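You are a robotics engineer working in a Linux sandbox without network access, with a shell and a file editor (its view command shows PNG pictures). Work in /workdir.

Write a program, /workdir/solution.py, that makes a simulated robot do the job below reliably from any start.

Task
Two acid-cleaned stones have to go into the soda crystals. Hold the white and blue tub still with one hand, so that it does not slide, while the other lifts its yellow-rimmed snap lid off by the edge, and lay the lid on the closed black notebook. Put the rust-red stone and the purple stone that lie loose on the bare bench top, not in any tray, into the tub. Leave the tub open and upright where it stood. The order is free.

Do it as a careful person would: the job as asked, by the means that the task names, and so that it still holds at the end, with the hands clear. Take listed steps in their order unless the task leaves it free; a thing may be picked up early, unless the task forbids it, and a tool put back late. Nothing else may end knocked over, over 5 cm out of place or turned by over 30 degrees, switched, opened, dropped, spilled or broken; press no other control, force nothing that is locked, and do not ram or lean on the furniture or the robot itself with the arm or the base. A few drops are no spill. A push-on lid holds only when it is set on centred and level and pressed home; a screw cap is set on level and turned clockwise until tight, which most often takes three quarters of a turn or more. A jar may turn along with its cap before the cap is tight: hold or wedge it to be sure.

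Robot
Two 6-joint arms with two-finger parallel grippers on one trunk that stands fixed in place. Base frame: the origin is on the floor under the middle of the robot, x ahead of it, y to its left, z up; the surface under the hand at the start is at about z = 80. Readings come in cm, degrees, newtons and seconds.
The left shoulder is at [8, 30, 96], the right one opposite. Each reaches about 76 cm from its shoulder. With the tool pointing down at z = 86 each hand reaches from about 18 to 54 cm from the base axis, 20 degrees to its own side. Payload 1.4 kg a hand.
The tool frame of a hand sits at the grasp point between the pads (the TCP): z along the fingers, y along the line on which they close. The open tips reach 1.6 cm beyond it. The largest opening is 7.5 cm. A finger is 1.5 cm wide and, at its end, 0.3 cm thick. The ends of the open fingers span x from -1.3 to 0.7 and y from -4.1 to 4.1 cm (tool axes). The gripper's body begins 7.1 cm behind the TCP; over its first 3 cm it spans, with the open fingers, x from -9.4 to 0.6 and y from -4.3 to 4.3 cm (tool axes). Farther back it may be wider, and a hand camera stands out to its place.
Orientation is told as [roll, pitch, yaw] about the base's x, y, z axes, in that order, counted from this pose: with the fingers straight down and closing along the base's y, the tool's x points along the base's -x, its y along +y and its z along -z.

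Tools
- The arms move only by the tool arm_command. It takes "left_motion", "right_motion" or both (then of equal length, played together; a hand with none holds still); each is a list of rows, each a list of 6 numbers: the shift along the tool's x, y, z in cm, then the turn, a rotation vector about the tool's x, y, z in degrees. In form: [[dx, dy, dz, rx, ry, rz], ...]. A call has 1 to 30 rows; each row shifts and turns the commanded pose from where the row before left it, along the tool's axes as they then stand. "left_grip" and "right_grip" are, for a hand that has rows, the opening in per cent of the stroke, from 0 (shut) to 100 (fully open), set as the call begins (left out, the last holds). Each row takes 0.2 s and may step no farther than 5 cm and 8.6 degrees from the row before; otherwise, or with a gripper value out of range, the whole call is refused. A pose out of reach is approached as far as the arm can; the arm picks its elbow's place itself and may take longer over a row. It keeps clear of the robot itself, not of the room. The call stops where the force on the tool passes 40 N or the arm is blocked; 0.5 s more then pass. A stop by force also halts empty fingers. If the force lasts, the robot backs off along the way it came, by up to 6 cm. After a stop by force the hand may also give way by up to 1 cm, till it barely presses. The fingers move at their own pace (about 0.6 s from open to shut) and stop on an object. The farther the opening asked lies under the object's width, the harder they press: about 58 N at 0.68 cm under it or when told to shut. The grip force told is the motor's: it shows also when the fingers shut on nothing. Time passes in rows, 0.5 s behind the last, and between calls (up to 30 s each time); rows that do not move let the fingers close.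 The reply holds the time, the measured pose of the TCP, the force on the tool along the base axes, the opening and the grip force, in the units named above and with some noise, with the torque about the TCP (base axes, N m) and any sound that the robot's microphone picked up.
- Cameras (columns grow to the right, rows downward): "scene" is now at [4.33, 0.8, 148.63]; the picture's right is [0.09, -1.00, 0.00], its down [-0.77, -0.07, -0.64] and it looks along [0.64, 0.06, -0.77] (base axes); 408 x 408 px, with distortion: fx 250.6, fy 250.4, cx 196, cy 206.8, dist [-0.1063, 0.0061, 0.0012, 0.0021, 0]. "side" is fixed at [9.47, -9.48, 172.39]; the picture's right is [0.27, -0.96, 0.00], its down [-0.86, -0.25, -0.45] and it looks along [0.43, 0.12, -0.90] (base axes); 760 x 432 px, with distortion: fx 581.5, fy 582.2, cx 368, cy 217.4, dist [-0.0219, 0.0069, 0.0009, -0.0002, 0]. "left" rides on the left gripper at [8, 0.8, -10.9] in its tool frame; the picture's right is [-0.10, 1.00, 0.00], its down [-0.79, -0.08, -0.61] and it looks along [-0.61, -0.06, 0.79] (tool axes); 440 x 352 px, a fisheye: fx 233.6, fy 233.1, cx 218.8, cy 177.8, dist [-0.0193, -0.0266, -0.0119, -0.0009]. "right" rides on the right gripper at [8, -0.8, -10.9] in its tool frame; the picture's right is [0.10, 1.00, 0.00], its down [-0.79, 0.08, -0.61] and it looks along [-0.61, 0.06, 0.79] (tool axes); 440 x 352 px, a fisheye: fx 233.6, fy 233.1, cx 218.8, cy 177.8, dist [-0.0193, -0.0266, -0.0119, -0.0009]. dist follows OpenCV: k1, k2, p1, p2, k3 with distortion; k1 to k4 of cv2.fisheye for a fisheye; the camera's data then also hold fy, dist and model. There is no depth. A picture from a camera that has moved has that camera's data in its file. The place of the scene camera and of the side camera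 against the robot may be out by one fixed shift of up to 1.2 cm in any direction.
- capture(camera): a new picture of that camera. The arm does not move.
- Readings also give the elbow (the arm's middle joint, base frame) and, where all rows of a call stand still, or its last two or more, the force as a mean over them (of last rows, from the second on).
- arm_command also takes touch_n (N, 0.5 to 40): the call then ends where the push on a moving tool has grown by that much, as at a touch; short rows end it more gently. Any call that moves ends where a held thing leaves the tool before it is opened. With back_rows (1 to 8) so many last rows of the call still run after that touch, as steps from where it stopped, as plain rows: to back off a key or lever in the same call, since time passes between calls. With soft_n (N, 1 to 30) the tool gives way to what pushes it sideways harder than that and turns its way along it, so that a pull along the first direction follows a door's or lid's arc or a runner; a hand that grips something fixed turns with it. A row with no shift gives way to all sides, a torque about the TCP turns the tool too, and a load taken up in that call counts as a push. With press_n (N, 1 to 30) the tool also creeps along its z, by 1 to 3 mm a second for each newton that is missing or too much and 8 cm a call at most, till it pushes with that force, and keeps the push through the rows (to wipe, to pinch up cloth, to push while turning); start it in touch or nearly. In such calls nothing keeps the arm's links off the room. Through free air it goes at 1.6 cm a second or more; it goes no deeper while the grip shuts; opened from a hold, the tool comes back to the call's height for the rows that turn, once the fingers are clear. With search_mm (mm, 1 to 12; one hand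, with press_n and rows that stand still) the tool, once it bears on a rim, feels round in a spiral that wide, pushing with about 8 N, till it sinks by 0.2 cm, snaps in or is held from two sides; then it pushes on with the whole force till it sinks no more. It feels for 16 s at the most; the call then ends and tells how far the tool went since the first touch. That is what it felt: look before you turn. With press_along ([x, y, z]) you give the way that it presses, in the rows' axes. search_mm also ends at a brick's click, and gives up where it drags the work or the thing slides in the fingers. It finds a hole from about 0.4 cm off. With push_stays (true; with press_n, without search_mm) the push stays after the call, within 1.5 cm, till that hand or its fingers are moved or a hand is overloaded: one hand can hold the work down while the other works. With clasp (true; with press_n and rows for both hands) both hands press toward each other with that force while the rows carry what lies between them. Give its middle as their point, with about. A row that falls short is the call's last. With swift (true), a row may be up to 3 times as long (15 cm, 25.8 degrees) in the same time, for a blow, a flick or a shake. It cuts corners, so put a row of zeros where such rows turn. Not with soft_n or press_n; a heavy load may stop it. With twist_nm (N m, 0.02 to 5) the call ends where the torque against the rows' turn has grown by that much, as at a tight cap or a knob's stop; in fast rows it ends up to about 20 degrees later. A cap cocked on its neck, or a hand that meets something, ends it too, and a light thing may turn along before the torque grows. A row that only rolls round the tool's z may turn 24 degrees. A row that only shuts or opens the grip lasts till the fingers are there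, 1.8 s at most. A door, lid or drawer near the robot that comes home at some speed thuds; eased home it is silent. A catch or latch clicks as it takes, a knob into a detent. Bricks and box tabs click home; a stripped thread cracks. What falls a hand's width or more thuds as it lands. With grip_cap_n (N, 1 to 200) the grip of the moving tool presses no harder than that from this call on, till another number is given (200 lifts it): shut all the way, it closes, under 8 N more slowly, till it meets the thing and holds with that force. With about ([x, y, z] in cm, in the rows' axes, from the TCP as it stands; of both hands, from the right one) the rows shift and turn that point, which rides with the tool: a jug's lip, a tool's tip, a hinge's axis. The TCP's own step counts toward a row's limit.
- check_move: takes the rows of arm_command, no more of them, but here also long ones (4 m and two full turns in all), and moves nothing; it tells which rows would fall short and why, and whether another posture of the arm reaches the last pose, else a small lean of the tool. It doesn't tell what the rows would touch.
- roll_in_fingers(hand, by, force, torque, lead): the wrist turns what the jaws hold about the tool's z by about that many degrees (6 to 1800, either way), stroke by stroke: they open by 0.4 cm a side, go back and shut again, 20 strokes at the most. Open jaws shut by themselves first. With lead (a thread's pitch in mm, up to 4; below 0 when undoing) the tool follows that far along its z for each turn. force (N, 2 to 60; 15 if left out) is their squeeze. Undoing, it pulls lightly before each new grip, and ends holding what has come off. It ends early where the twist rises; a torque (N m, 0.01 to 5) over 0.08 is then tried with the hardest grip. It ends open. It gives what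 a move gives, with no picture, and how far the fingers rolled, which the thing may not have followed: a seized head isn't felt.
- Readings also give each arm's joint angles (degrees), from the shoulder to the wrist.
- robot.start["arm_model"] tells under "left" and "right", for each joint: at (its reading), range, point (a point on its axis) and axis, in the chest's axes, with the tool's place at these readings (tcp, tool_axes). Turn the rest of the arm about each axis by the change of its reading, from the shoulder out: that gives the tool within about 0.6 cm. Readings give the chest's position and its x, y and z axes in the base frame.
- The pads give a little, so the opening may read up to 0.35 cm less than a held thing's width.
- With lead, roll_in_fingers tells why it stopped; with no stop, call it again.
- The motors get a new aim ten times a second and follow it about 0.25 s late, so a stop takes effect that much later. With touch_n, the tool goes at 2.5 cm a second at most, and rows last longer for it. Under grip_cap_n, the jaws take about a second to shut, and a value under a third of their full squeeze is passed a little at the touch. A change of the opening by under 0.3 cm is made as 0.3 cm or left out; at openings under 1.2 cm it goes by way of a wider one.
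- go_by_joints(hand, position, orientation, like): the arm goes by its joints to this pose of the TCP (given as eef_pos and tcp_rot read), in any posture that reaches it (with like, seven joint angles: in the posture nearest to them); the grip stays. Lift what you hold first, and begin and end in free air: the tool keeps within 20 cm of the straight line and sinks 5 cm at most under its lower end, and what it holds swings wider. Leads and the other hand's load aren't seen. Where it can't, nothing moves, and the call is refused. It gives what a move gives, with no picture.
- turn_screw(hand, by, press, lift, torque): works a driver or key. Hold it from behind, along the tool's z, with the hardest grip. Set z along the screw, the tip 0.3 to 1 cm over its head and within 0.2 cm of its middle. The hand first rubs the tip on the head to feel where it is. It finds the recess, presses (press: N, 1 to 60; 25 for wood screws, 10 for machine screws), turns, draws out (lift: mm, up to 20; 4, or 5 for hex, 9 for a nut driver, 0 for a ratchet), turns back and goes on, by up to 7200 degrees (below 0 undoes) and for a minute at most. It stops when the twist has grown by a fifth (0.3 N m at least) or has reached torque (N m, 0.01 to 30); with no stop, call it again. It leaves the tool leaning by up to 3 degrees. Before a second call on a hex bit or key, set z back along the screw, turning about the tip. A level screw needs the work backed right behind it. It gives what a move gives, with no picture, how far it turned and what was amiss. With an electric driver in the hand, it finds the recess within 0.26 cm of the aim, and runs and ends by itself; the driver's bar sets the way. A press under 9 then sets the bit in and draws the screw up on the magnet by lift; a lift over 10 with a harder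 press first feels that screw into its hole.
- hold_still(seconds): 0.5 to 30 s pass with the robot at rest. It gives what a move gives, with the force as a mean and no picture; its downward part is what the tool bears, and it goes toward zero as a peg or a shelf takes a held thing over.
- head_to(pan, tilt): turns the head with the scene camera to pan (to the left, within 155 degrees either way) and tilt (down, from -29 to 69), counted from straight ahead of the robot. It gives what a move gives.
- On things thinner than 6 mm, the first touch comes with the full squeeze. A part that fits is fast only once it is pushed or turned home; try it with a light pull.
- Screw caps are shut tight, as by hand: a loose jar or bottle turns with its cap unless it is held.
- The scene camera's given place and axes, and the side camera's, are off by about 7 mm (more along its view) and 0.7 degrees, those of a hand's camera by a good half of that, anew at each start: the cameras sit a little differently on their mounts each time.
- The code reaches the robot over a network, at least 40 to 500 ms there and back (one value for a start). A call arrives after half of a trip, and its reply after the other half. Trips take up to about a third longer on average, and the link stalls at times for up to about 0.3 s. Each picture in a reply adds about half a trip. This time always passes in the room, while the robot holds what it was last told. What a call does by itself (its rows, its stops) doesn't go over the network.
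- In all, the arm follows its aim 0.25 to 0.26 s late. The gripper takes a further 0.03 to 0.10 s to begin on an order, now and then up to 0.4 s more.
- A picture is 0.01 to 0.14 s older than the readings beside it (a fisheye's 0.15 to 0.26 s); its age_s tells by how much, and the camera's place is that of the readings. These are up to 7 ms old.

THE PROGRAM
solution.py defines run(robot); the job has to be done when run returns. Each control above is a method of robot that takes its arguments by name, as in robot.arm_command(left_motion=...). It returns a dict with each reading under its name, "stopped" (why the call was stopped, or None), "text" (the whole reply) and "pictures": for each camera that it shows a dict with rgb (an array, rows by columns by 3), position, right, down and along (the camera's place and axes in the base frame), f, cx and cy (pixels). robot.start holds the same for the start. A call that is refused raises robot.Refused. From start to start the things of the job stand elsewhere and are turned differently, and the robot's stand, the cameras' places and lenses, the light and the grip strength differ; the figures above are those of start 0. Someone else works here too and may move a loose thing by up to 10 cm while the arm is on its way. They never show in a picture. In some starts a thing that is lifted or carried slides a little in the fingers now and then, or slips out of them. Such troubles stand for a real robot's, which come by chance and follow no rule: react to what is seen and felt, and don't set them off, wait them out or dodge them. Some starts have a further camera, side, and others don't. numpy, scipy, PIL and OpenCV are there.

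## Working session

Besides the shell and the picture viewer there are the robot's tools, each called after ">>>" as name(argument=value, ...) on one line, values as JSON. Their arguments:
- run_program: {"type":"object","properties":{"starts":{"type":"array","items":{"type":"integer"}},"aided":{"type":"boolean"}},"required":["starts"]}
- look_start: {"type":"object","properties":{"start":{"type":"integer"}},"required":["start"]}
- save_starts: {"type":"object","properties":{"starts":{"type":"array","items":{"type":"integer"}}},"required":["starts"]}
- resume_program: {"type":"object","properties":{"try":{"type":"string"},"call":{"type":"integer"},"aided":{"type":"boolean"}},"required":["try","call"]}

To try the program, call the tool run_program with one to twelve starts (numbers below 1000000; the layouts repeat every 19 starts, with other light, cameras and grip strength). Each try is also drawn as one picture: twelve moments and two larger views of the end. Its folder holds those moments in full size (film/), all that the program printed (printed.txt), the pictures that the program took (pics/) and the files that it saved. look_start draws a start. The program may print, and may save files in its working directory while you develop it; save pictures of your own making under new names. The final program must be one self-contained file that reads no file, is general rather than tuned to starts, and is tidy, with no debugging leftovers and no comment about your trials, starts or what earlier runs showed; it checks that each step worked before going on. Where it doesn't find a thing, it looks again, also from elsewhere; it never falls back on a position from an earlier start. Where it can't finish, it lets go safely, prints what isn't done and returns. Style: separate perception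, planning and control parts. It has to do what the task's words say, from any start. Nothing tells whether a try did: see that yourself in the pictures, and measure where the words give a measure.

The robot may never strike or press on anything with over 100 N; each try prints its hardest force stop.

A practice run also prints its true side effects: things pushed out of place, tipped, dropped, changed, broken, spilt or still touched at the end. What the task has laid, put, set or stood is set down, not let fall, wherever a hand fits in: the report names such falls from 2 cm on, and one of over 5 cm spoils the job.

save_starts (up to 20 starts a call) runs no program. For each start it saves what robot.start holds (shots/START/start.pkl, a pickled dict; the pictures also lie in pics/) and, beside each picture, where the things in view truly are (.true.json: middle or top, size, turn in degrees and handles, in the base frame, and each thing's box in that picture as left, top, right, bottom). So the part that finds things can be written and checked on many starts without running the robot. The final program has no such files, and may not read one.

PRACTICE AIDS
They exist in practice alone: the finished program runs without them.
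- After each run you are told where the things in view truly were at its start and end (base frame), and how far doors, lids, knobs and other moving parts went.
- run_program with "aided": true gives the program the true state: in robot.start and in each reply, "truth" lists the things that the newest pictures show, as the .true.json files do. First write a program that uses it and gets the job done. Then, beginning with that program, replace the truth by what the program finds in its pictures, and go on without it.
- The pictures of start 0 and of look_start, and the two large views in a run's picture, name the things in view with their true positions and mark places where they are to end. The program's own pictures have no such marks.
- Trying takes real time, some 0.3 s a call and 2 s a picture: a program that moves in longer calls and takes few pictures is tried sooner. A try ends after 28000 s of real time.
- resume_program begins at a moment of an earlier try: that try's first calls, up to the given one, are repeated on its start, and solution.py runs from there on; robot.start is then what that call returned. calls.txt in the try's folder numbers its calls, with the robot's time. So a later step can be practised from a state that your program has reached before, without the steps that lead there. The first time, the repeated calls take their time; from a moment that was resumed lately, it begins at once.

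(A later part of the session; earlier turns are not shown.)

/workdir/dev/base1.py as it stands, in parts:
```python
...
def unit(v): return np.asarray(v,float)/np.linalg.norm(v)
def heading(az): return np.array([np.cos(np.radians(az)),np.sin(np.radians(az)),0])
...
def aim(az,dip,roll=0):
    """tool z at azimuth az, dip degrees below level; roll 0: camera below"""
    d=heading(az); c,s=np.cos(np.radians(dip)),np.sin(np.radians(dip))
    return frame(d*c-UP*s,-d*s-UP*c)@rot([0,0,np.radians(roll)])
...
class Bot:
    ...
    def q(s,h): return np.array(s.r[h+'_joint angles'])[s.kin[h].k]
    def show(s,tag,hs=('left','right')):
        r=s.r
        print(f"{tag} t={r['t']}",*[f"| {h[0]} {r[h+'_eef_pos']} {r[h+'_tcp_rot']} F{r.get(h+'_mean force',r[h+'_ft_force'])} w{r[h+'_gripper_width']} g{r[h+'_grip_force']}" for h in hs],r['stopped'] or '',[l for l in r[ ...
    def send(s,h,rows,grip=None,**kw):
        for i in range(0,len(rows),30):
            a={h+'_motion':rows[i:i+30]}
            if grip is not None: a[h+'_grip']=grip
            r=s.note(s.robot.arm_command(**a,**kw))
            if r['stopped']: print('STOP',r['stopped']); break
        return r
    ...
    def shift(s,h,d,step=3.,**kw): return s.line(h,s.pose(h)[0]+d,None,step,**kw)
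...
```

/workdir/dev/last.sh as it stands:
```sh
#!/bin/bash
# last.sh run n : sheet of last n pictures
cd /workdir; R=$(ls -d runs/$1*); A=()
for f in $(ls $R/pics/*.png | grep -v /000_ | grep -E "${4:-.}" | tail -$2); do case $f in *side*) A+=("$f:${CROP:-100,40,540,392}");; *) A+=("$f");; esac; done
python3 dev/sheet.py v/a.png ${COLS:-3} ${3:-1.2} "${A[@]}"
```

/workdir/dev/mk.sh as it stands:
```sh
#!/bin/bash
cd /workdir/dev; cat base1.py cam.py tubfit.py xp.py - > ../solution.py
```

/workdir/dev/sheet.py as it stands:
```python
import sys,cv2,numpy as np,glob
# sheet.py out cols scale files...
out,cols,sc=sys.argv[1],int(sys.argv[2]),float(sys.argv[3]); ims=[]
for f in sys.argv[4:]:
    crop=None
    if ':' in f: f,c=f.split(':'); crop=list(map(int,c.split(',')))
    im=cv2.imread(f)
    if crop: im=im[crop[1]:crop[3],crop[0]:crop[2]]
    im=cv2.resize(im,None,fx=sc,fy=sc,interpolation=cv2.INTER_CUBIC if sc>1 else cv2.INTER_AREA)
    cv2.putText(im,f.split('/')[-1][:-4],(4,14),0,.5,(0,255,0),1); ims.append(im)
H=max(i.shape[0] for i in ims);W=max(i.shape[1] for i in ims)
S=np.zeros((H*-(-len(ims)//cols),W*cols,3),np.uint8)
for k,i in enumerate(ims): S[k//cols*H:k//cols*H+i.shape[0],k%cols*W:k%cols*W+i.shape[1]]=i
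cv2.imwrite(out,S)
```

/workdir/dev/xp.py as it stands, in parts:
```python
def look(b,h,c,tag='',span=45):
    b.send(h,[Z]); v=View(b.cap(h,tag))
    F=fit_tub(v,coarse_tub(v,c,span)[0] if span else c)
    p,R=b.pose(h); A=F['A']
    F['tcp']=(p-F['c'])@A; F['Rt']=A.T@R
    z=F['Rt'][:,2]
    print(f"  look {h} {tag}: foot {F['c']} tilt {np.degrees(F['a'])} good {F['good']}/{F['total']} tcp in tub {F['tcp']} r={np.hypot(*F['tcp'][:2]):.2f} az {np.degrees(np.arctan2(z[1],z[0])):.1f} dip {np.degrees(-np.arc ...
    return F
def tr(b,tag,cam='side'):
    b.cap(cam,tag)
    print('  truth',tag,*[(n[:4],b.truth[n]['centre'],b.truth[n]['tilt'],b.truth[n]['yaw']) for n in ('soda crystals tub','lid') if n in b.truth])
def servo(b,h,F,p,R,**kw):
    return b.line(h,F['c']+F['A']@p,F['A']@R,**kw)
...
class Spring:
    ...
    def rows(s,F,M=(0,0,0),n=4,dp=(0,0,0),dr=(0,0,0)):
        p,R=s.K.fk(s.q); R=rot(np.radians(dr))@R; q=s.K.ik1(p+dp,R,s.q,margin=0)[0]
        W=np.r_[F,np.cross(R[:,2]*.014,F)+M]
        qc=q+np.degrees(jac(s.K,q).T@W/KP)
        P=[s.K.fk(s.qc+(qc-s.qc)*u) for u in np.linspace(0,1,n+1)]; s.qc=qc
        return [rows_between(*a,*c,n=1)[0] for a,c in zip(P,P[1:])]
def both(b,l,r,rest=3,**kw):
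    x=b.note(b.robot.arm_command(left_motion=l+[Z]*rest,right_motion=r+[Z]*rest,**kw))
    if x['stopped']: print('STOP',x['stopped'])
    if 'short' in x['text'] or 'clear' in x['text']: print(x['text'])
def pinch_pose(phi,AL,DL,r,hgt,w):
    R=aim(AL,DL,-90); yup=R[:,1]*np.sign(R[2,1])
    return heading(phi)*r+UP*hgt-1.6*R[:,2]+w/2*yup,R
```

View /workdir/v/a.png

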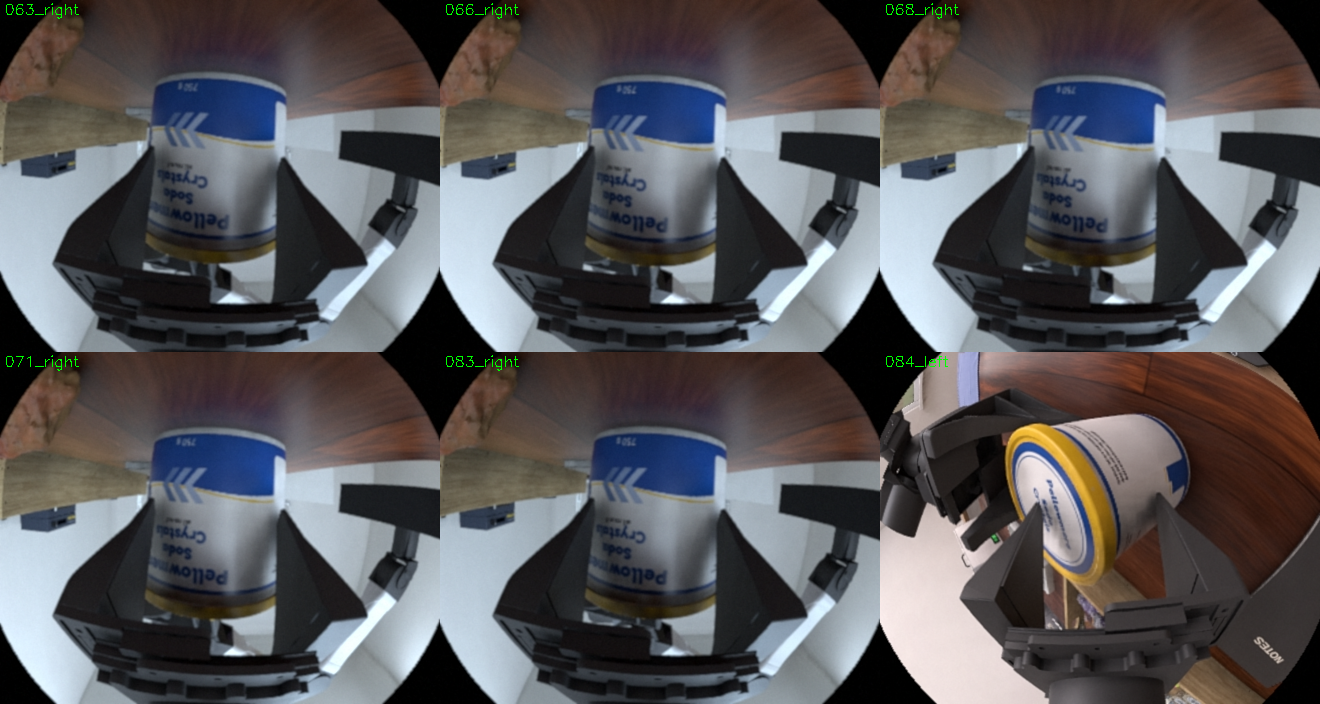

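```bash
cd /workdir; dev/mk.sh <<'E'
def run(robot):
    b=Bot(robot)
    b.shift('right',-heading(90)*1.5); b.shift('right',UP*2.6)
    F=look(b,'right',np.array([44.4,17.8,81.9]),span=0)
    for r in (5.6,4.9):
        servo(b,'right',F,-heading(90)*r+UP*8.3,aim(90,26)); F=look(b,'right',F['c'],span=0)
    G=look(b,'left',np.array([44.68,15.9,79.14]),span=0)
    for r in (7.5,6.2,5.7):
        p,R=pinch_pose(100,-72,20,r,9.7,2.2)
        servo(b,'left',G,p,R,grip=30); G=look(b,'left',G['c'],span=0)
    b.send('left',[Z]*2); b.show('start'); tr(b,'','right')
    L,Rr=Spring(b,'left'),Spring(b,'right'); d=heading(97)
    both(b,L.rows(-d*4),Rr.rows(d*4)); b.send('left',[Z]*4,grip=0); b.show('shut'); tr(b,'','left')
    for P in (9,15,20,25):
        both(b,L.rows(-d*P-UP*P*.1),Rr.rows(d*P-UP*P*.15)); b.show(f'P{P}'); tr(b,'','left')
    for Fl in (0,3,6,9,12):
        both(b,L.rows(-d*P+UP*Fl),Rr.rows(d*P-UP*(4+Fl/3))); b.show(f'F{Fl}'); tr(b,'','left')
        if b.truth['lid']['tilt']>12: break
    tr(b,'end')
E
```

```text
(no output)
```

>>> resume_program(try="007_start0", call=36, aided=true)

```text
start 0: the program ran to its end; ended at 87 s after 41 calls; force stops 0; side effects: soda tub tipped; soda tub was pushed out of place; soda tub is still touched; soda tub/cap is still touched; picture: runs/023_start0/film.png
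truly, at the start (base frame, cm): soda crystals tub middle [44.2, 16.5, 85.4], turned 25.0 degrees; field-found jasper middle [51.2, 4.4, 81.4], turned -169.0 degrees; field-found fluorite middle [54.9, -4.7, 81.4], turned 132.0 degrees; lid middle [44.2, 16.5, 90.6], turned 25.0 degrees; notebook middle [47.0, 40.0, 80.6], turned -90.0 degrees; microfibre cloth middle [48.1, -50.1, 80.3], its own corners [[31.5, -33.1, 80.3], [31.3, -65.5, 80.4], [63.6, -66.3, 80.3], [63.8, -34.0, 80.5]], 100% lying open; nail brush middle [66.0, -36.0, 81.7], turned -80.0 degrees; green stilbite note middle [66.2, 33.4, 80.8], its own corners [[64.0, 36.4, 80.8], [63.9, 30.6, 80.8], [69.1, 31.7, 80.8], [68.8, 35.5, 80.8]], 100% lying open; peach stilbite on basalt middle [66.8, 33.2, 82.0], turned -90.0 degrees; green bismuth note middle [67.4, 27.0, 80.8], its own corners [[65.1, 29.3, 80.9], [64.6, 25.1, 80.8], [69.8, 24.3, 80.8], [69.6, 29.8, 80.8]], 100% lying open; bismuth crystal middle [67.2, 25.6, 81.6], turned -90.0 degrees; red agate geode middle [66.5, 40.5, 81.9], turned -90.0 degrees; big amethyst cluster middle [66.2, 17.7, 82.9], turned -90.0 degrees; alabaster slab middle [70.9, 27.0, 81.4], turned -90.0 degrees; long dark amethyst middle [70.5, 20.9, 82.4], turned -90.0 degrees; blue agate slice middle [71.4, 36.5, 81.1], turned -90.0 degrees
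truly, at the end (base frame, cm): soda crystals tub middle [39.3, 23.1, 87.0], turned 23.0 degrees; field-found fluorite middle [54.9, -4.7, 81.4], turned 132.0 degrees; lid middle [40.9, 16.0, 91.8], turned 10.0 degrees; big amethyst cluster middle [66.2, 17.7, 82.9], turned -90.0 degrees; notebook middle [47.0, 40.0, 80.6], turned -90.0 degrees; bismuth crystal middle [67.2, 25.6, 81.6], turned -90.0 degrees; green bismuth note middle [67.4, 27.0, 80.8], its own corners [[65.1, 29.3, 80.9], [64.6, 25.1, 80.8], [69.8, 24.3, 80.8], [69.6, 29.8, 80.8]], 100% lying open; pale amethyst middle [70.9, 15.9, 82.9], turned -90.0 degrees; long dark amethyst middle [70.5, 20.9, 82.4], turned -90.0 degrees; porcelain streak plate middle [69.0, -2.0, 80.3], turned -90.0 degrees; peach stilbite on basalt middle [66.8, 33.2, 82.0], turned -90.0 degrees; green stilbite note middle [66.2, 33.4, 80.8], its own corners [[64.0, 36.4, 80.8], [63.9, 30.6, 80.8], [69.1, 31.7, 80.8], [68.8, 35.5, 80.8]], 100% lying open; small dark amethyst middle [73.3, 15.1, 81.8], turned -90.0 degrees; alabaster slab middle [70.9, 27.0, 81.4], turned -90.0 degrees; green magnesite note middle [72.3, 28.1, 80.8], its own corners [[69.3, 30.3, 80.9], [70.0, 25.6, 80.8], [74.0, 24.8, 80.8], [74.9, 30.7, 80.8]], 100% lying open; white magnesite slab middle [73.3, 27.5, 81.5], turned -90.0 degrees
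23 g0.7 | r [44.36, 11.81, 90.23] [-9.0, -66.8, 98.0] F[-2.25, -2.31, -0.59] w7.5 g0.1  
  truth  ('soda', [44.8, 16.0, 85.4], 0, 26.0) ('lid', [44.8, 16.0, 90.6], 0, 26.0)
shut t=66.5 | l [43.84, 21.81, 91.12] [-71.6, 0.9, 18.0] F[2.14, 6.05, -0.73] w0.96 g58.2 | r [44.45, 11.85, 90.36] [-8.6, -66.8, 97.5] F[-1.86, -6.35, -0.16] w7.5 g0.3  
  truth  ('soda', [45.0, 15.9, 85.5], 2, 26.0) ('lid', [45.0, 15.7, 90.8], 2, 26.0)
P9 t=69.3 | l [43.83, 21.73, 91.42] [-72.1, 0.8, 17.8] F[2.46, 10.53, 0.06] w0.93 g57.4 | r [44.34, 11.98, 90.41] [-8.6, -66.9, 97.7] F[0.64, -10.06, 0.49] w7.5 g0.0  
  truth  ('soda', [45.0, 16.0, 85.7], 4, 26.0) ('lid', [45.1, 15.7, 90.9], 4, 26.0)
P15 t=72.1 | l [43.79, 21.6, 91.67] [-72.4, 0.9, 17.4] F[-2.53, 10.7, 1.28] w0.9 g58.0 | r [44.24, 12.16, 90.42] [-8.5, -67.1, 97.8] F[0.28, -14.71, 1.7] w7.5 g0.1  
  truth  ('soda', [44.9, 16.1, 85.8], 6, 26.0) ('lid', [45.0, 15.6, 91.0], 6, 26.0)
P20 t=74.9 | l [43.77, 21.5, 91.78] [-72.7, 0.9, 17.3] F[-2.33, 16.25, 1.47] w0.9 g58.0 | r [44.14, 12.32, 90.51] [-8.7, -67.4, 98.2] F[2.33, -18.54, 1.15] w7.5 g0.0  
  truth  ('soda', [44.9, 16.2, 85.8], 6, 26.0) ('lid', [45.0, 15.6, 91.0], 6, 26.0)
P25 t=77.6 | l [43.72, 21.43, 91.84] [-72.8, 0.9, 17.1] F[-2.75, 18.88, 1.63] w0.9 g57.4 | r [44.09, 12.48, 90.56] [-8.8, -67.5, 98.5] F[3.42, -23.1, 1.9] w7.5 g0.2  
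  truth  ('soda', [44.9, 16.2, 85.8], 6, 26.0) ('lid', [45.0, 15.6, 91.1], 6, 26.0)
F0 t=80.4 | l [43.77, 21.38, 92.05] [-73.5, 0.7, 17.0] F[-0.65, 22.93, 0.51] w0.9 g57.8 | r [44.09, 12.43, 90.52] [-8.3, -67.5, 98.1] F[4.87, -22.67, 3.48] w7.5 g0.4  
  truth  ('soda', [44.8, 16.2, 85.9], 8, 26.0) ('lid', [45.0, 15.5, 91.1], 8, 26.0)
F3 t=83.2 | l [43.72, 21.25, 92.55] [-74.7, 0.5, 16.6] F[-1.09, 20.94, -1.84] w0.84 g58.0 | r [43.96, 12.35, 90.38] [-7.5, -67.4, 97.4] F[3.7, -23.03, 2.84] w7.5 g0.1  
  truth  ('soda', [44.7, 16.4, 86.1], 11, 26.0) ('lid', [44.9, 15.4, 91.3], 11, 26.0)
STOP stopped in row 6 (left hand): the held thing left the tool; the commanded pose is now the measured one
F6 t=86.0 | l [41.6, 17.54, 96.84] [-85.3, 7.0, 8.9] F[-2.11, 5.65, 1.71] w0.0 g39.6 | r [38.9, 14.6, 86.7] [6.4, -63.7, 89.2] F[4.15, -8.21, -3.15] w7.5 g0.0 stopped in row 6 (left hand): the held thing left the tool; the commanded pose is now the measured one ['heard: pop']
  truth  ('soda', [39.3, 23.1, 87.0], 38, 23.0) ('lid', [40.9, 16.0, 91.8], 88, 10.0)
  truth end ('soda', [39.3, 23.1, 87.0], 38, 23.0) ('lid', [40.9, 16.0, 91.8], 88, 10.0)
```

```bash
cd /workdir; head -12 runs/023_start0/printed.txt | cut -c1-200; tail -22 runs/023_start0/calls.txt | tr '\n' ';'; COLS=4 dev/last.sh 023 8 0.9
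```

```text
  look right : foot [44.76 17.58 81.96] tilt [ 2.99 -3.63] good 98/124 tcp in tub [-0.66 -5.71  7.09] r=5.75 az 90.8 dip 28.7
  look right : foot [44.81 17.6  81.92] tilt [ 3.01 -3.54] good 96/123 tcp in tub [ 0.19 -5.52  8.47] r=5.52 az 89.5 dip 26.3
  look right : foot [44.63 17.77 81.87] tilt [ 2.94 -3.55] good 93/123 tcp in tub [ 0.23 -5.43  8.66] r=5.44 az 89.8 dip 25.9
  look left : foot [44.8  16.09 79.19] tilt [-0.48  0.69] good 129/144 tcp in tub [-5.01  7.37 10.65] r=8.91 az -62.5 dip 20.6
  look left : foot [44.55 15.76 79.59] tilt [-0.86  0.88] good 129/143 tcp in tub [-1.39  9.07 11.08] r=9.18 az -71.5 dip 20.5
  look left : foot [45.01 15.19 79.54] tilt [-0.75  0.77] good 125/143 tcp in tub [-1.65  7.98 10.84] r=8.15 az -72.2 dip 20.1
  look left : foot [45.16 15.07 79.44] tilt [-0.64  0.94] good 128/142 tcp in tub [-1.48  6.79 11.38] r=6.95 az -72.0 dip 19.6
start t=61.8 | l [43.87, 21.99, 90.77] [-70.7, 0.8, 17.9] F[3.23, 3.59, -1.4] w2.23 g0.7 | r [44.36, 11.81, 90.23] [-9.0, -66.8, 98.0] F[-2.25, -2.31, -0.59] w7.5 g0.1  
  truth  ('soda', [44.8, 16.0, 85.4], 0, 26.0) ('lid', [44.8, 16.0, 90.6], 0, 26.0)
shut t=66.5 | l [43.84, 21.81, 91.12] [-71.6, 0.9, 18.0] F[2.14, 6.05, -0.73] w0.96 g58.2 | r [44.45, 11.85, 90.36] [-8.6, -66.8, 97.5] F[-1.86, -6.35, -0.16] w7.5 g0.3  
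  truth  ('soda', [45.0, 15.9, 85.5], 2, 26.0) ('lid', [45.0, 15.7, 90.8], 2, 26.0)
P9 t=69.3 | l [43.83, 21.73, 91.42] [-72.1, 0.8, 17.8] F[2.46, 10.53, 0.06] w0.93 g57.4 | r [44.34, 11.98, 90.41] [-8.6, -66.9, 97.7] F[0.64, -10.06, 0.49] w7.5 g0.0  
56 60.0 s arm_command;57 60.4 s capture;58 61.8 s arm_command;59 62.2 s capture;60 64.7 s arm_command;61 66.5 s arm_command;62 66.8 s capture;63 69.3 s arm_command;64 69.7 s capture;65 72.1 s arm_command;66 72.5 s capture;67 74.9 s arm_command;68 75.2 s capture;69 77.6 s arm_command;70 78.0 s capture;71 80.4 s arm_command;72 80.8 s capture;73 83.2 s arm_command;74 83.5 s capture;75 86.0 s arm_command;76 86.3 s capture;77 86.9 s capture;
```

View /workdir/v/a.png

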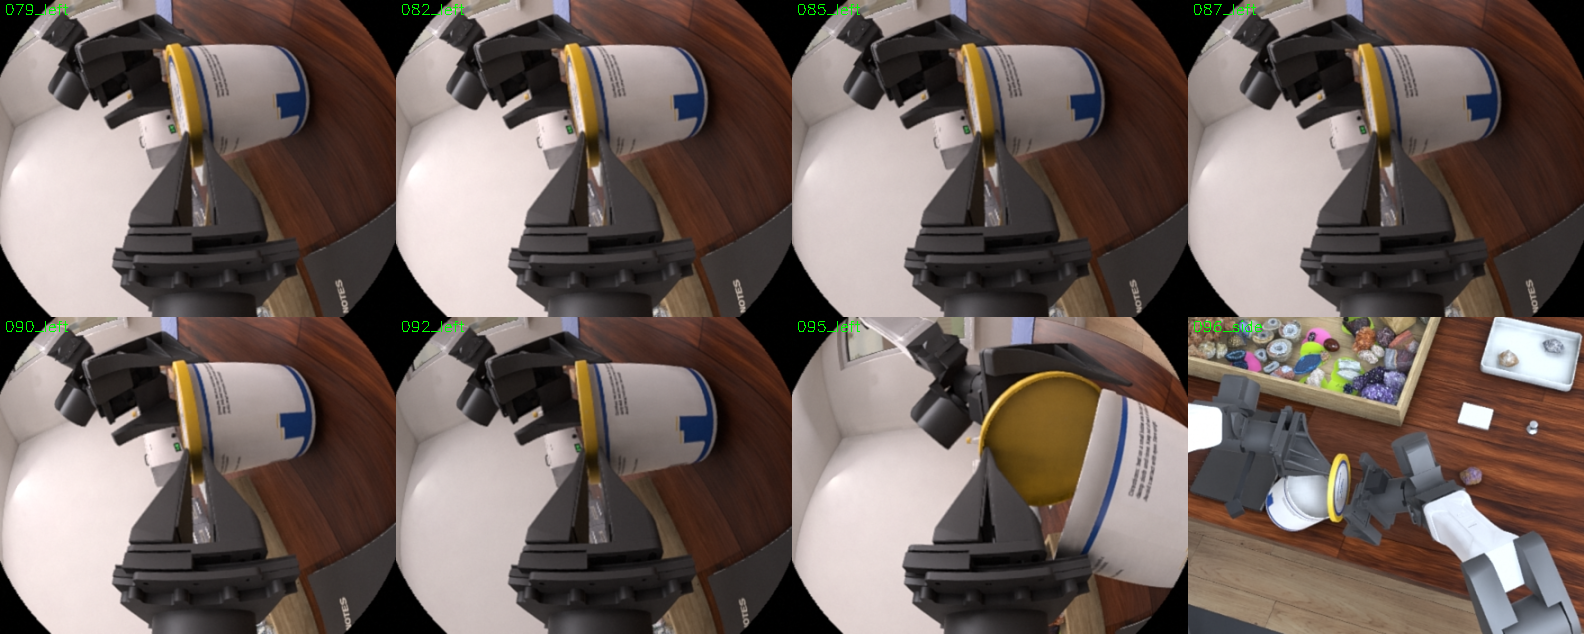

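```bash
cd /workdir; cat >> dev/xp.py <<'E'
def thumb_pose(phi,az,dip,lead,r,hgt,w):
    n=heading(phi); z=aim(az,dip)[:,2]
    a=unit(UP-z*z[2]); c=np.cross(z,a)
    T=np.radians(np.arange(-80,80,.25)); Y=np.cos(T)[:,None]*a+np.sin(T)[:,None]*c
    up=Y[abs(Y@n-np.sin(np.radians(lead+2.7))).argmin()]
    R0_=aim(az,dip,-90); s=np.sign(R0_[2,1]); y=up*s; R=np.c_[np.cross(y,z),y,z]
    tip=R@[.7,0,1.6]-up*(w/2+.3)
    return n*r+UP*hgt-tip,R
def tips(F,w):
    R=F['Rt']; up=R[:,1]*np.sign(R[2,1]); o=[]
    for s in (-1,1):
        t=F['tcp']+R@[.7,0,1.6]+s*up*(w/2+.3); o.append(f"phi {np.degrees(np.arctan2(t[1],t[0])):.1f} gap {np.hypot(*t[:2])-5-.05*t[2]:.2f} h {t[2]:.2f}")
    print('     tips',o)
E
dev/mk.sh <<'E'
def run(robot):
    b=Bot(robot)
    b.shift('left',-heading(-62)*3)
    b.shift('right',-heading(90)*1.5); b.shift('right',UP*2.6)
    F=look(b,'right',np.array([44.4,17.8,81.9]),span=0)
    for r in (5.6,5.2):
        servo(b,'right',F,-heading(90)*r+UP*8.5,aim(90,22)); F=look(b,'right',F['c'],span=0)
    G=look(b,'left',np.array([44.68,15.9,79.14]),span=0)
    for r in (8,6.6,5.9):
        p,R=thumb_pose(95,-60,20,6,r,9.0,0)
        servo(b,'left',G,p,R,grip=0); G=look(b,'left',G['c'],span=0); tips(G,0)
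    b.send('left',[Z]*2); b.show('start'); print(b.q('left'),b.q('right')); tr(b,'','right')
    L,Rr=Spring(b,'left'),Spring(b,'right'); d=heading(95)
    for P in (4,9,15):
        both(b,L.rows(-d*P),Rr.rows(d*P-UP*1)); b.show(f'P{P}'); G=look(b,'left',G['c'],span=0); tips(G,0)
    tr(b,'end')
E
```

```text
(no output)
```

>>> resume_program(try="007_start0", call=36, aided=true)

```text
start 0: the program ran to its end; ended at 78 s after 34 calls; force stops 0; side effects: soda tub is still touched; picture: runs/024_start0/film.png
truly, at the start (base frame, cm): soda crystals tub middle [44.2, 16.5, 85.4], turned 25.0 degrees; field-found jasper middle [51.2, 4.4, 81.4], turned -169.0 degrees; field-found fluorite middle [54.9, -4.7, 81.4], turned 132.0 degrees; lid middle [44.2, 16.5, 90.6], turned 25.0 degrees; notebook middle [47.0, 40.0, 80.6], turned -90.0 degrees; microfibre cloth middle [48.1, -50.1, 80.3], its own corners [[31.5, -33.1, 80.3], [31.3, -65.5, 80.4], [63.6, -66.3, 80.3], [63.8, -34.0, 80.5]], 100% lying open; nail brush middle [66.0, -36.0, 81.7], turned -80.0 degrees; green stilbite note middle [66.2, 33.4, 80.8], its own corners [[64.0, 36.4, 80.8], [63.9, 30.6, 80.8], [69.1, 31.7, 80.8], [68.8, 35.5, 80.8]], 100% lying open; peach stilbite on basalt middle [66.8, 33.2, 82.0], turned -90.0 degrees; green bismuth note middle [67.4, 27.0, 80.8], its own corners [[65.1, 29.3, 80.9], [64.6, 25.1, 80.8], [69.8, 24.3, 80.8], [69.6, 29.8, 80.8]], 100% lying open; bismuth crystal middle [67.2, 25.6, 81.6], turned -90.0 degrees; red agate geode middle [66.5, 40.5, 81.9], turned -90.0 degrees; big amethyst cluster middle [66.2, 17.7, 82.9], turned -90.0 degrees; alabaster slab middle [70.9, 27.0, 81.4], turned -90.0 degrees; long dark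 amethyst middle [70.5, 20.9, 82.4], turned -90.0 degrees; blue agate slice middle [71.4, 36.5, 81.1], turned -90.0 degrees
truly, at the end (base frame, cm): soda crystals tub middle [44.6, 16.4, 85.4], turned 23.0 degrees; field-found jasper middle [51.2, 4.4, 81.4], turned -169.0 degrees; lid middle [44.6, 16.4, 90.6], turned 23.0 degrees; notebook middle [47.0, 40.0, 80.6], turned -90.0 degrees; big amethyst cluster middle [66.2, 17.7, 82.9], turned -90.0 degrees; bismuth crystal middle [67.2, 25.6, 81.6], turned -90.0 degrees; green bismuth note middle [67.4, 27.0, 80.8], its own corners [[65.1, 29.3, 80.9], [64.6, 25.1, 80.8], [69.8, 24.3, 80.8], [69.6, 29.8, 80.8]], 100% lying open; green stilbite note middle [66.2, 33.4, 80.8], its own corners [[64.0, 36.4, 80.8], [63.9, 30.6, 80.8], [69.1, 31.7, 80.8], [68.8, 35.5, 80.8]], 100% lying open; peach stilbite on basalt middle [66.8, 33.2, 82.0], turned -90.0 degrees; pale amethyst middle [70.9, 15.9, 82.9], turned -90.0 degrees; long dark amethyst middle [70.5, 20.9, 82.4], turned -90.0 degrees; porcelain streak plate middle [69.0, -2.0, 80.3], turned -90.0 degrees; alabaster slab middle [70.9, 27.0, 81.4], turned -90.0 degrees; small dark amethyst middle [73.3, 15.1, 81.8], turned -90.0 degrees; red agate geode middle [66.5, 40.5, 81.9], turned -90.0 degrees; green magnesite note middle [72.3, 28.1, 80.8], its own corners [[69.3, 30.3, 80.9], [70.0, 25.6, 80.8], [74.0, 24.8, 80.8], [74.9, 30.7, 80.8]], 100% lying open
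] r=5.79 az 90.7 dip 28.6
  look right : foot [44.82 17.6  81.85] tilt [ 2.97 -3.55] good 93/123 tcp in tub [ 0.26 -5.39  8.92] r=5.39 az 89.9 dip 22.2
  look right : foot [44.7  17.69 81.85] tilt [ 3.08 -3.48] good 93/123 tcp in tub [ 0.34 -5.28  9.03] r=5.29 az 89.8 dip 21.6
  look left : foot [44.78 15.93 79.37] tilt [-0.87  0.66] good 133/145 tcp in tub [-6.28 10.18 10.57] r=11.96 az -62.4 dip 21.1
  look left : foot [44.77 15.87 79.32] tilt [-0.21  1.11] good 278/281 tcp in tub [-0.81 10.3   9.56] r=10.33 az -59.7 dip 18.4
     tips ['phi 93.8 gap 3.10 h 9.41', 'phi 90.6 gap 3.20 h 9.76']
  look left : foot [44.78 15.96 79.26] tilt [0.   1.08] good 275/278 tcp in tub [-0.96  8.17  8.59] r=8.23 az -60.3 dip 19.9
     tips ['phi 96.4 gap 1.05 h 8.41', 'phi 92.0 gap 1.13 h 8.74']
  look left : foot [44.77 15.93 79.24] tilt [0.   1.07] good 271/275 tcp in tub [-0.67  7.58  9.36] r=7.61 az -60.0 dip 20.0
     tips ['phi 94.2 gap 0.39 h 9.17', 'phi 89.6 gap 0.49 h 9.51']
start t=64.9 | l [44.27, 23.51, 88.61] [-57.6, 49.2, 55.3] F[1.87, 2.26, -1.67] w0.0 g41.1 | r [44.5, 11.93, 90.58] [-12.7, -71.0, 101.9] F[2.75, 1.7, -0.27] w7.5 g0.0  
[-16.3  31.5 128.9 -12.   24.3  87.9] [ 36.1  39.   95.5 -15.8  41.3 -26.8]
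  truth  ('soda', [44.3, 16.8, 85.4], 0, 26.0) ('lid', [44.3, 16.8, 90.6], 0, 26.0)
P4 t=67.7 | l [44.02, 23.16, 88.63] [-57.6, 49.5, 54.7] F[1.31, 3.63, -0.89] w0.0 g41.1 | r [43.88, 12.34, 90.51] [-11.6, -71.2, 101.7] F[-0.72, -2.06, -0.54] w7.5 g0.0  
  look left : foot [44.88 15.7  79.25] tilt [-0.08  1.08] good 270/275 tcp in tub [-1.03  7.45  9.37] r=7.52 az -60.7 dip 19.9
     tips ['phi 98.1 gap 0.30 h 9.18', 'phi 93.2 gap 0.36 h 9.52']
P9 t=71.5 | l [43.67, 22.92, 88.54] [-56.6, 50.6, 54.9] F[-2.53, 4.73, -1.0] w0.0 g41.1 | r [43.88, 12.48, 90.58] [-12.7, -71.3, 102.9] F[-0.29, -6.56, -0.12] w7.5 g0.2  
  look left : foot [44.91 15.56 79.31] tilt [-0.18  1.02] good 269/276 tcp in tub [-1.41  7.33  9.23] r=7.46 az -61.7 dip 20.1
     tips ['phi 102.2 gap 0.25 h 9.05', 'phi 97.2 gap 0.28 h 9.38']
P15 t=75.4 | l [43.42, 22.6, 88.53] [-56.8, 51.0, 54.2] F[-1.91, 11.24, -1.49] w0.0 g40.9 | r [43.96, 12.58, 90.72] [-13.2, -71.5, 103.2] F[1.79, -11.24, 0.1] w7.5 g0.3  
  look left : foot [45.05 15.38 79.32] tilt [-0.12  1.11] good 262/276 tcp in tub [-1.81  7.2   9.19] r=7.43 az -62.4 dip 19.8
     tips ['phi 106.6 gap 0.23 h 9.02', 'phi 101.5 gap 0.22 h 9.35']
  truth end ('soda', [44.6, 16.4, 85.4], 0, 23.0) ('lid', [44.6, 16.4, 90.6], 0, 23.0)
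```

```bash
cd /workdir; cut -c1-200 runs/024_start0/printed.txt | head -6; tail -5 runs/024_start0/calls.txt;  dev/last.sh 024 6 1.1
```

```text
  look right : foot [44.77 17.59 81.96] tilt [ 2.9  -3.54] good 100/124 tcp in tub [-0.71 -5.75  7.02] r=5.79 az 90.7 dip 28.6
  look right : foot [44.82 17.6  81.85] tilt [ 2.97 -3.55] good 93/123 tcp in tub [ 0.26 -5.39  8.92] r=5.39 az 89.9 dip 22.2
  look right : foot [44.7  17.69 81.85] tilt [ 3.08 -3.48] good 93/123 tcp in tub [ 0.34 -5.28  9.03] r=5.29 az 89.8 dip 21.6
  look left : foot [44.78 15.93 79.37] tilt [-0.87  0.66] good 133/145 tcp in tub [-6.28 10.18 10.57] r=11.96 az -62.4 dip 21.1
  look left : foot [44.77 15.87 79.32] tilt [-0.21  1.11] good 278/281 tcp in tub [-0.81 10.3   9.56] r=10.33 az -59.7 dip 18.4
     tips ['phi 93.8 gap 3.10 h 9.41', 'phi 90.6 gap 3.20 h 9.76']
66 73.0 s capture
67 75.4 s arm_command
68 76.5 s arm_command
69 76.8 s capture
70 77.4 s capture
```

View /workdir/v/a.png

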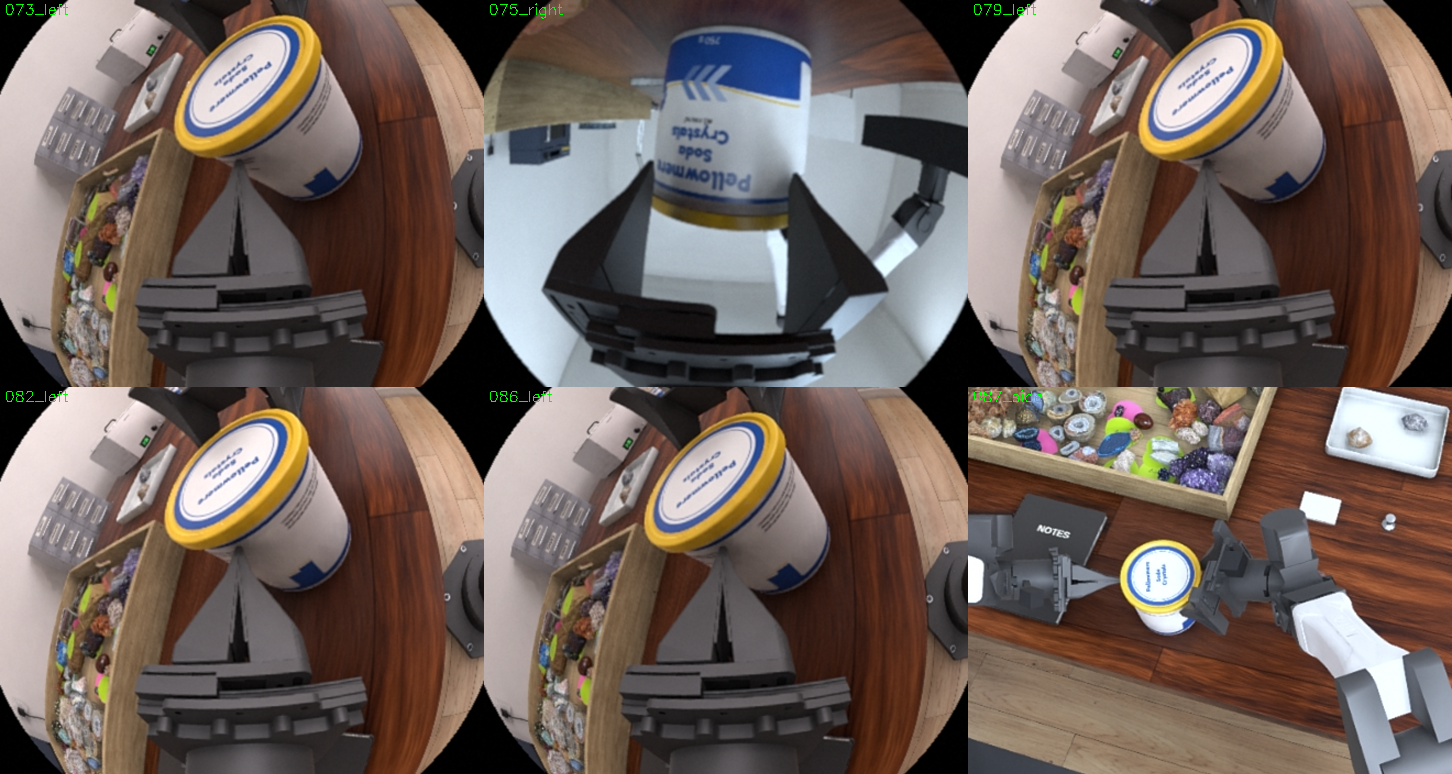

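```bash
cd /workdir; dev/mk.sh <<'E'
def run(robot):
    b=Bot(robot); G=dict(c=np.array([45.05,15.38,79.32]))
    L,Rr=Spring(b,'left'),Spring(b,'right'); d=heading(103)
    both(b,L.rows(-d*5,dr=(0,0,12),dp=(.3,0,0)),Rr.rows(d*5)); b.show('P20'); G=look(b,'left',G['c'],span=0); tips(G,0)
    for g in (6,11,16,21,26):
        x=b.send('left',[Z]*3,grip=g); b.show(f'g{g}'); G=look(b,'left',G['c'],span=0); tips(G,b.r['left_gripper_width'])
        print('    ',[(b.truth[n]['centre'],b.truth[n]['tilt']) for n in ('soda crystals tub','lid')])
        if 'pop' in x['text']: break
    tr(b,'end')
E
```

```text
(no output)
```

>>> resume_program(try="024_start0", call=69, aided=true)

```text
start 0: the program ran to its end; ended at 98 s after 19 calls; force stops 0; side effects: soda tub is still touched; picture: runs/025_start0/film.png
truly, at the start (base frame, cm): soda crystals tub middle [44.2, 16.5, 85.4], turned 25.0 degrees; field-found jasper middle [51.2, 4.4, 81.4], turned -169.0 degrees; field-found fluorite middle [54.9, -4.7, 81.4], turned 132.0 degrees; lid middle [44.2, 16.5, 90.6], turned 25.0 degrees; notebook middle [47.0, 40.0, 80.6], turned -90.0 degrees; microfibre cloth middle [48.1, -50.1, 80.3], its own corners [[31.5, -33.1, 80.3], [31.3, -65.5, 80.4], [63.6, -66.3, 80.3], [63.8, -34.0, 80.5]], 100% lying open; nail brush middle [66.0, -36.0, 81.7], turned -80.0 degrees; green stilbite note middle [66.2, 33.4, 80.8], its own corners [[64.0, 36.4, 80.8], [63.9, 30.6, 80.8], [69.1, 31.7, 80.8], [68.8, 35.5, 80.8]], 100% lying open; peach stilbite on basalt middle [66.8, 33.2, 82.0], turned -90.0 degrees; green bismuth note middle [67.4, 27.0, 80.8], its own corners [[65.1, 29.3, 80.9], [64.6, 25.1, 80.8], [69.8, 24.3, 80.8], [69.6, 29.8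, 80.8]], 100% lying open; bismuth crystal middle [67.2, 25.6, 81.6], turned -90.0 degrees; red agate geode middle [66.5, 40.5, 81.9], turned -90.0 degrees; big amethyst cluster middle [66.2, 17.7, 82.9], turned -90.0 degrees; alabaster slab middle [70.9, 27.0, 81.4], turned -90.0 degrees; long dark amethyst middle [70.5, 20.9, 82.4], turned -90.0 degrees; blue agate slice middle [71.4, 36.5, 81.1], turned -90.0 degrees
truly, at the end (base frame, cm): soda crystals tub middle [44.7, 16.3, 85.5], turned 26.0 degrees; field-found jasper middle [51.2, 4.4, 81.4], turned -169.0 degrees; lid middle [44.8, 16.1, 90.8], turned 26.0 degrees; notebook middle [47.0, 40.0, 80.6], turned -90.0 degrees; big amethyst cluster middle [66.2, 17.7, 82.9], turned -90.0 degrees; bismuth crystal middle [67.2, 25.6, 81.6], turned -90.0 degrees; green bismuth note middle [67.4, 27.0, 80.8], its own corners [[65.1, 29.3, 80.9], [64.6, 25.1, 80.8], [69.8, 24.3, 80.8], [69.6, 29.8, 80.8]], 100% lying open; green stilbite note middle [66.2, 33.4, 80.8], its own corners [[64.0, 36.4, 80.8], [63.9, 30.6, 80.8], [69.1, 31.7, 80.8], [68.8, 35.5, 80.8]], 100% lying open; peach stilbite on basalt middle [66.8, 33.2, 82.0], turned -90.0 degrees; pale amethyst middle [70.9, 15.9, 82.9], turned -90.0 degrees; long dark amethyst middle [70.5, 20.9, 82.4], turned -90.0 degrees; porcelain streak plate middle [69.0, -2.0, 80.3], turned -90.0 degrees; alabaster slab middle [70.9, 27.0, 81.4], turned -90.0 degrees; small dark amethyst middle [73.3, 15.1, 81.8], turned -90.0 degrees; red agate geode middle [66.5, 40.5, 81.9], turned -90.0 degrees; green magnesite note middle [72.3, 28.1, 80.8], its own corners [[69.3, 30.3, 80.9], [70.0, 25.6, 80.8], [74.0, 24.8, 80.8], [74.9, 30.7, 80.8]], 100% lying open
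, -3.78] w0.0 g41.2 | r [43.9, 12.74, 90.8] [-14.0, -71.7, 103.9] F[5.99, -12.46, -1.26] w7.5 g0.6  
  look left : foot [45.4  15.93 79.35] tilt [3.77 0.01] good 262/275 tcp in tub [-1.53  7.21  8.99] r=7.37 az -51.7 dip 16.7
     tips ['phi 100.0 gap 0.17 h 8.97', 'phi 95.1 gap 0.34 h 9.26']
g6 t=82.5 | l [43.84, 22.53, 88.98] [-57.7, 52.2, 66.0] F[-2.57, 13.88, -1.96] w0.37 g0.0 | r [43.87, 12.69, 90.67] [-12.9, -71.5, 102.7] F[5.61, -12.72, -1.25] w7.5 g0.0  
  look left : foot [45.27 15.8  79.31] tilt [ 0.83 -1.61] good 121/268 tcp in tub [-1.16  6.87  9.61] r=6.96 az -51.2 dip 19.5
     tips ['phi 98.4 gap -0.30 h 9.40', 'phi 90.0 gap 0.01 h 9.87']
     [([44.6, 16.6, 85.7], 5), ([44.7, 16.1, 91.0], 5)]
g11 t=85.7 | l [43.88, 22.54, 89.03] [-58.0, 52.0, 65.7] F[-2.62, 14.25, -1.19] w0.71 g0.1 | r [43.9, 12.67, 90.65] [-12.8, -71.4, 102.6] F[5.97, -12.77, -0.94] w7.5 g0.6  
  look left : foot [45.3  15.77 79.3 ] tilt [ 0.5  -0.91] good 119/268 tcp in tub [-1.26  6.85  9.7 ] r=6.97 az -50.9 dip 19.2
     tips ['phi 101.0 gap -0.34 h 9.39', 'phi 89.8 gap 0.05 h 10.06']
     [([44.6, 16.6, 85.7], 5), ([44.7, 16.1, 91.0], 5)]
g16 t=88.8 | l [43.87, 22.55, 88.97] [-57.6, 52.1, 66.1] F[-2.77, 13.8, -2.67] w1.18 g0.0 | r [43.94, 12.63, 90.68] [-12.9, -71.4, 102.6] F[5.65, -13.02, -0.9] w7.5 g0.1  
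  look left : foot [45.26 15.51 79.24] tilt [-0.89 -0.71] good 121/267 tcp in tub [-1.27  6.89  9.86] r=7.00 az -50.5 dip 20.4
     tips ['phi 103.2 gap -0.35 h 9.39', 'phi 88.0 gap 0.16 h 10.31']
     [([44.6, 16.4, 85.6], 4), ([44.8, 16.1, 90.9], 4)]
g21 t=92.2 | l [43.92, 22.51, 88.97] [-57.8, 52.0, 66.0] F[-2.85, 14.47, -1.02] w1.55 g0.1 | r [43.95, 12.63, 90.69] [-12.9, -71.4, 102.6] F[4.92, -13.63, -0.63] w7.5 g0.6  
  look left : foot [45.26 15.63 79.28] tilt [3.1  1.43] good 261/276 tcp in tub [-1.57  7.39  9.27] r=7.56 az -50.7 dip 15.9
     tips ['phi 106.4 gap 0.17 h 8.84', 'phi 89.9 gap 0.79 h 9.96']
     [([44.7, 16.4, 85.6], 3), ([44.7, 16.1, 90.9], 3)]
g26 t=95.3 | l [43.93, 22.52, 88.97] [-57.8, 51.9, 66.1] F[-2.84, 14.49, -0.96] w1.92 g0.1 | r [43.98, 12.6, 90.68] [-12.9, -71.4, 102.5] F[5.5, -13.5, -1.05] w7.5 g0.3  
  look left : foot [45.29 15.5  79.22] tilt [2.43 1.44] good 260/276 tcp in tub [-1.6   7.43  9.41] r=7.60 az -50.4 dip 16.4
     tips ['phi 108.1 gap 0.19 h 8.86', 'phi 88.9 gap 0.89 h 10.18']
     [([44.7, 16.3, 85.5], 2), ([44.8, 16.1, 90.8], 2)]
  truth end ('soda', [44.7, 16.3, 85.5], 2, 26.0) ('lid', [44.8, 16.1, 90.8], 2, 26.0)
```

```bash
cd /workdir; cut -c1-200 runs/025_start0/printed.txt | head -6;  python3 dev/sheet.py v/a.png 3 2.5 $(for f in $(ls runs/025_start0/pics/*left.png); do echo $f:130,40,330,220; done)
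```

```text
P20 t=79.3 | l [43.88, 22.54, 88.8] [-56.8, 52.2, 66.4] F[-0.35, 15.16, -3.78] w0.0 g41.2 | r [43.9, 12.74, 90.8] [-14.0, -71.7, 103.9] F[5.99, -12.46, -1.26] w7.5 g0.6  
  look left : foot [45.4  15.93 79.35] tilt [3.77 0.01] good 262/275 tcp in tub [-1.53  7.21  8.99] r=7.37 az -51.7 dip 16.7
     tips ['phi 100.0 gap 0.17 h 8.97', 'phi 95.1 gap 0.34 h 9.26']
g6 t=82.5 | l [43.84, 22.53, 88.98] [-57.7, 52.2, 66.0] F[-2.57, 13.88, -1.96] w0.37 g0.0 | r [43.87, 12.69, 90.67] [-12.9, -71.5, 102.7] F[5.61, -12.72, -1.25] w7.5 g0.0  
  look left : foot [45.27 15.8  79.31] tilt [ 0.83 -1.61] good 121/268 tcp in tub [-1.16  6.87  9.61] r=6.96 az -51.2 dip 19.5
     tips ['phi 98.4 gap -0.30 h 9.40', 'phi 90.0 gap 0.01 h 9.87']
```

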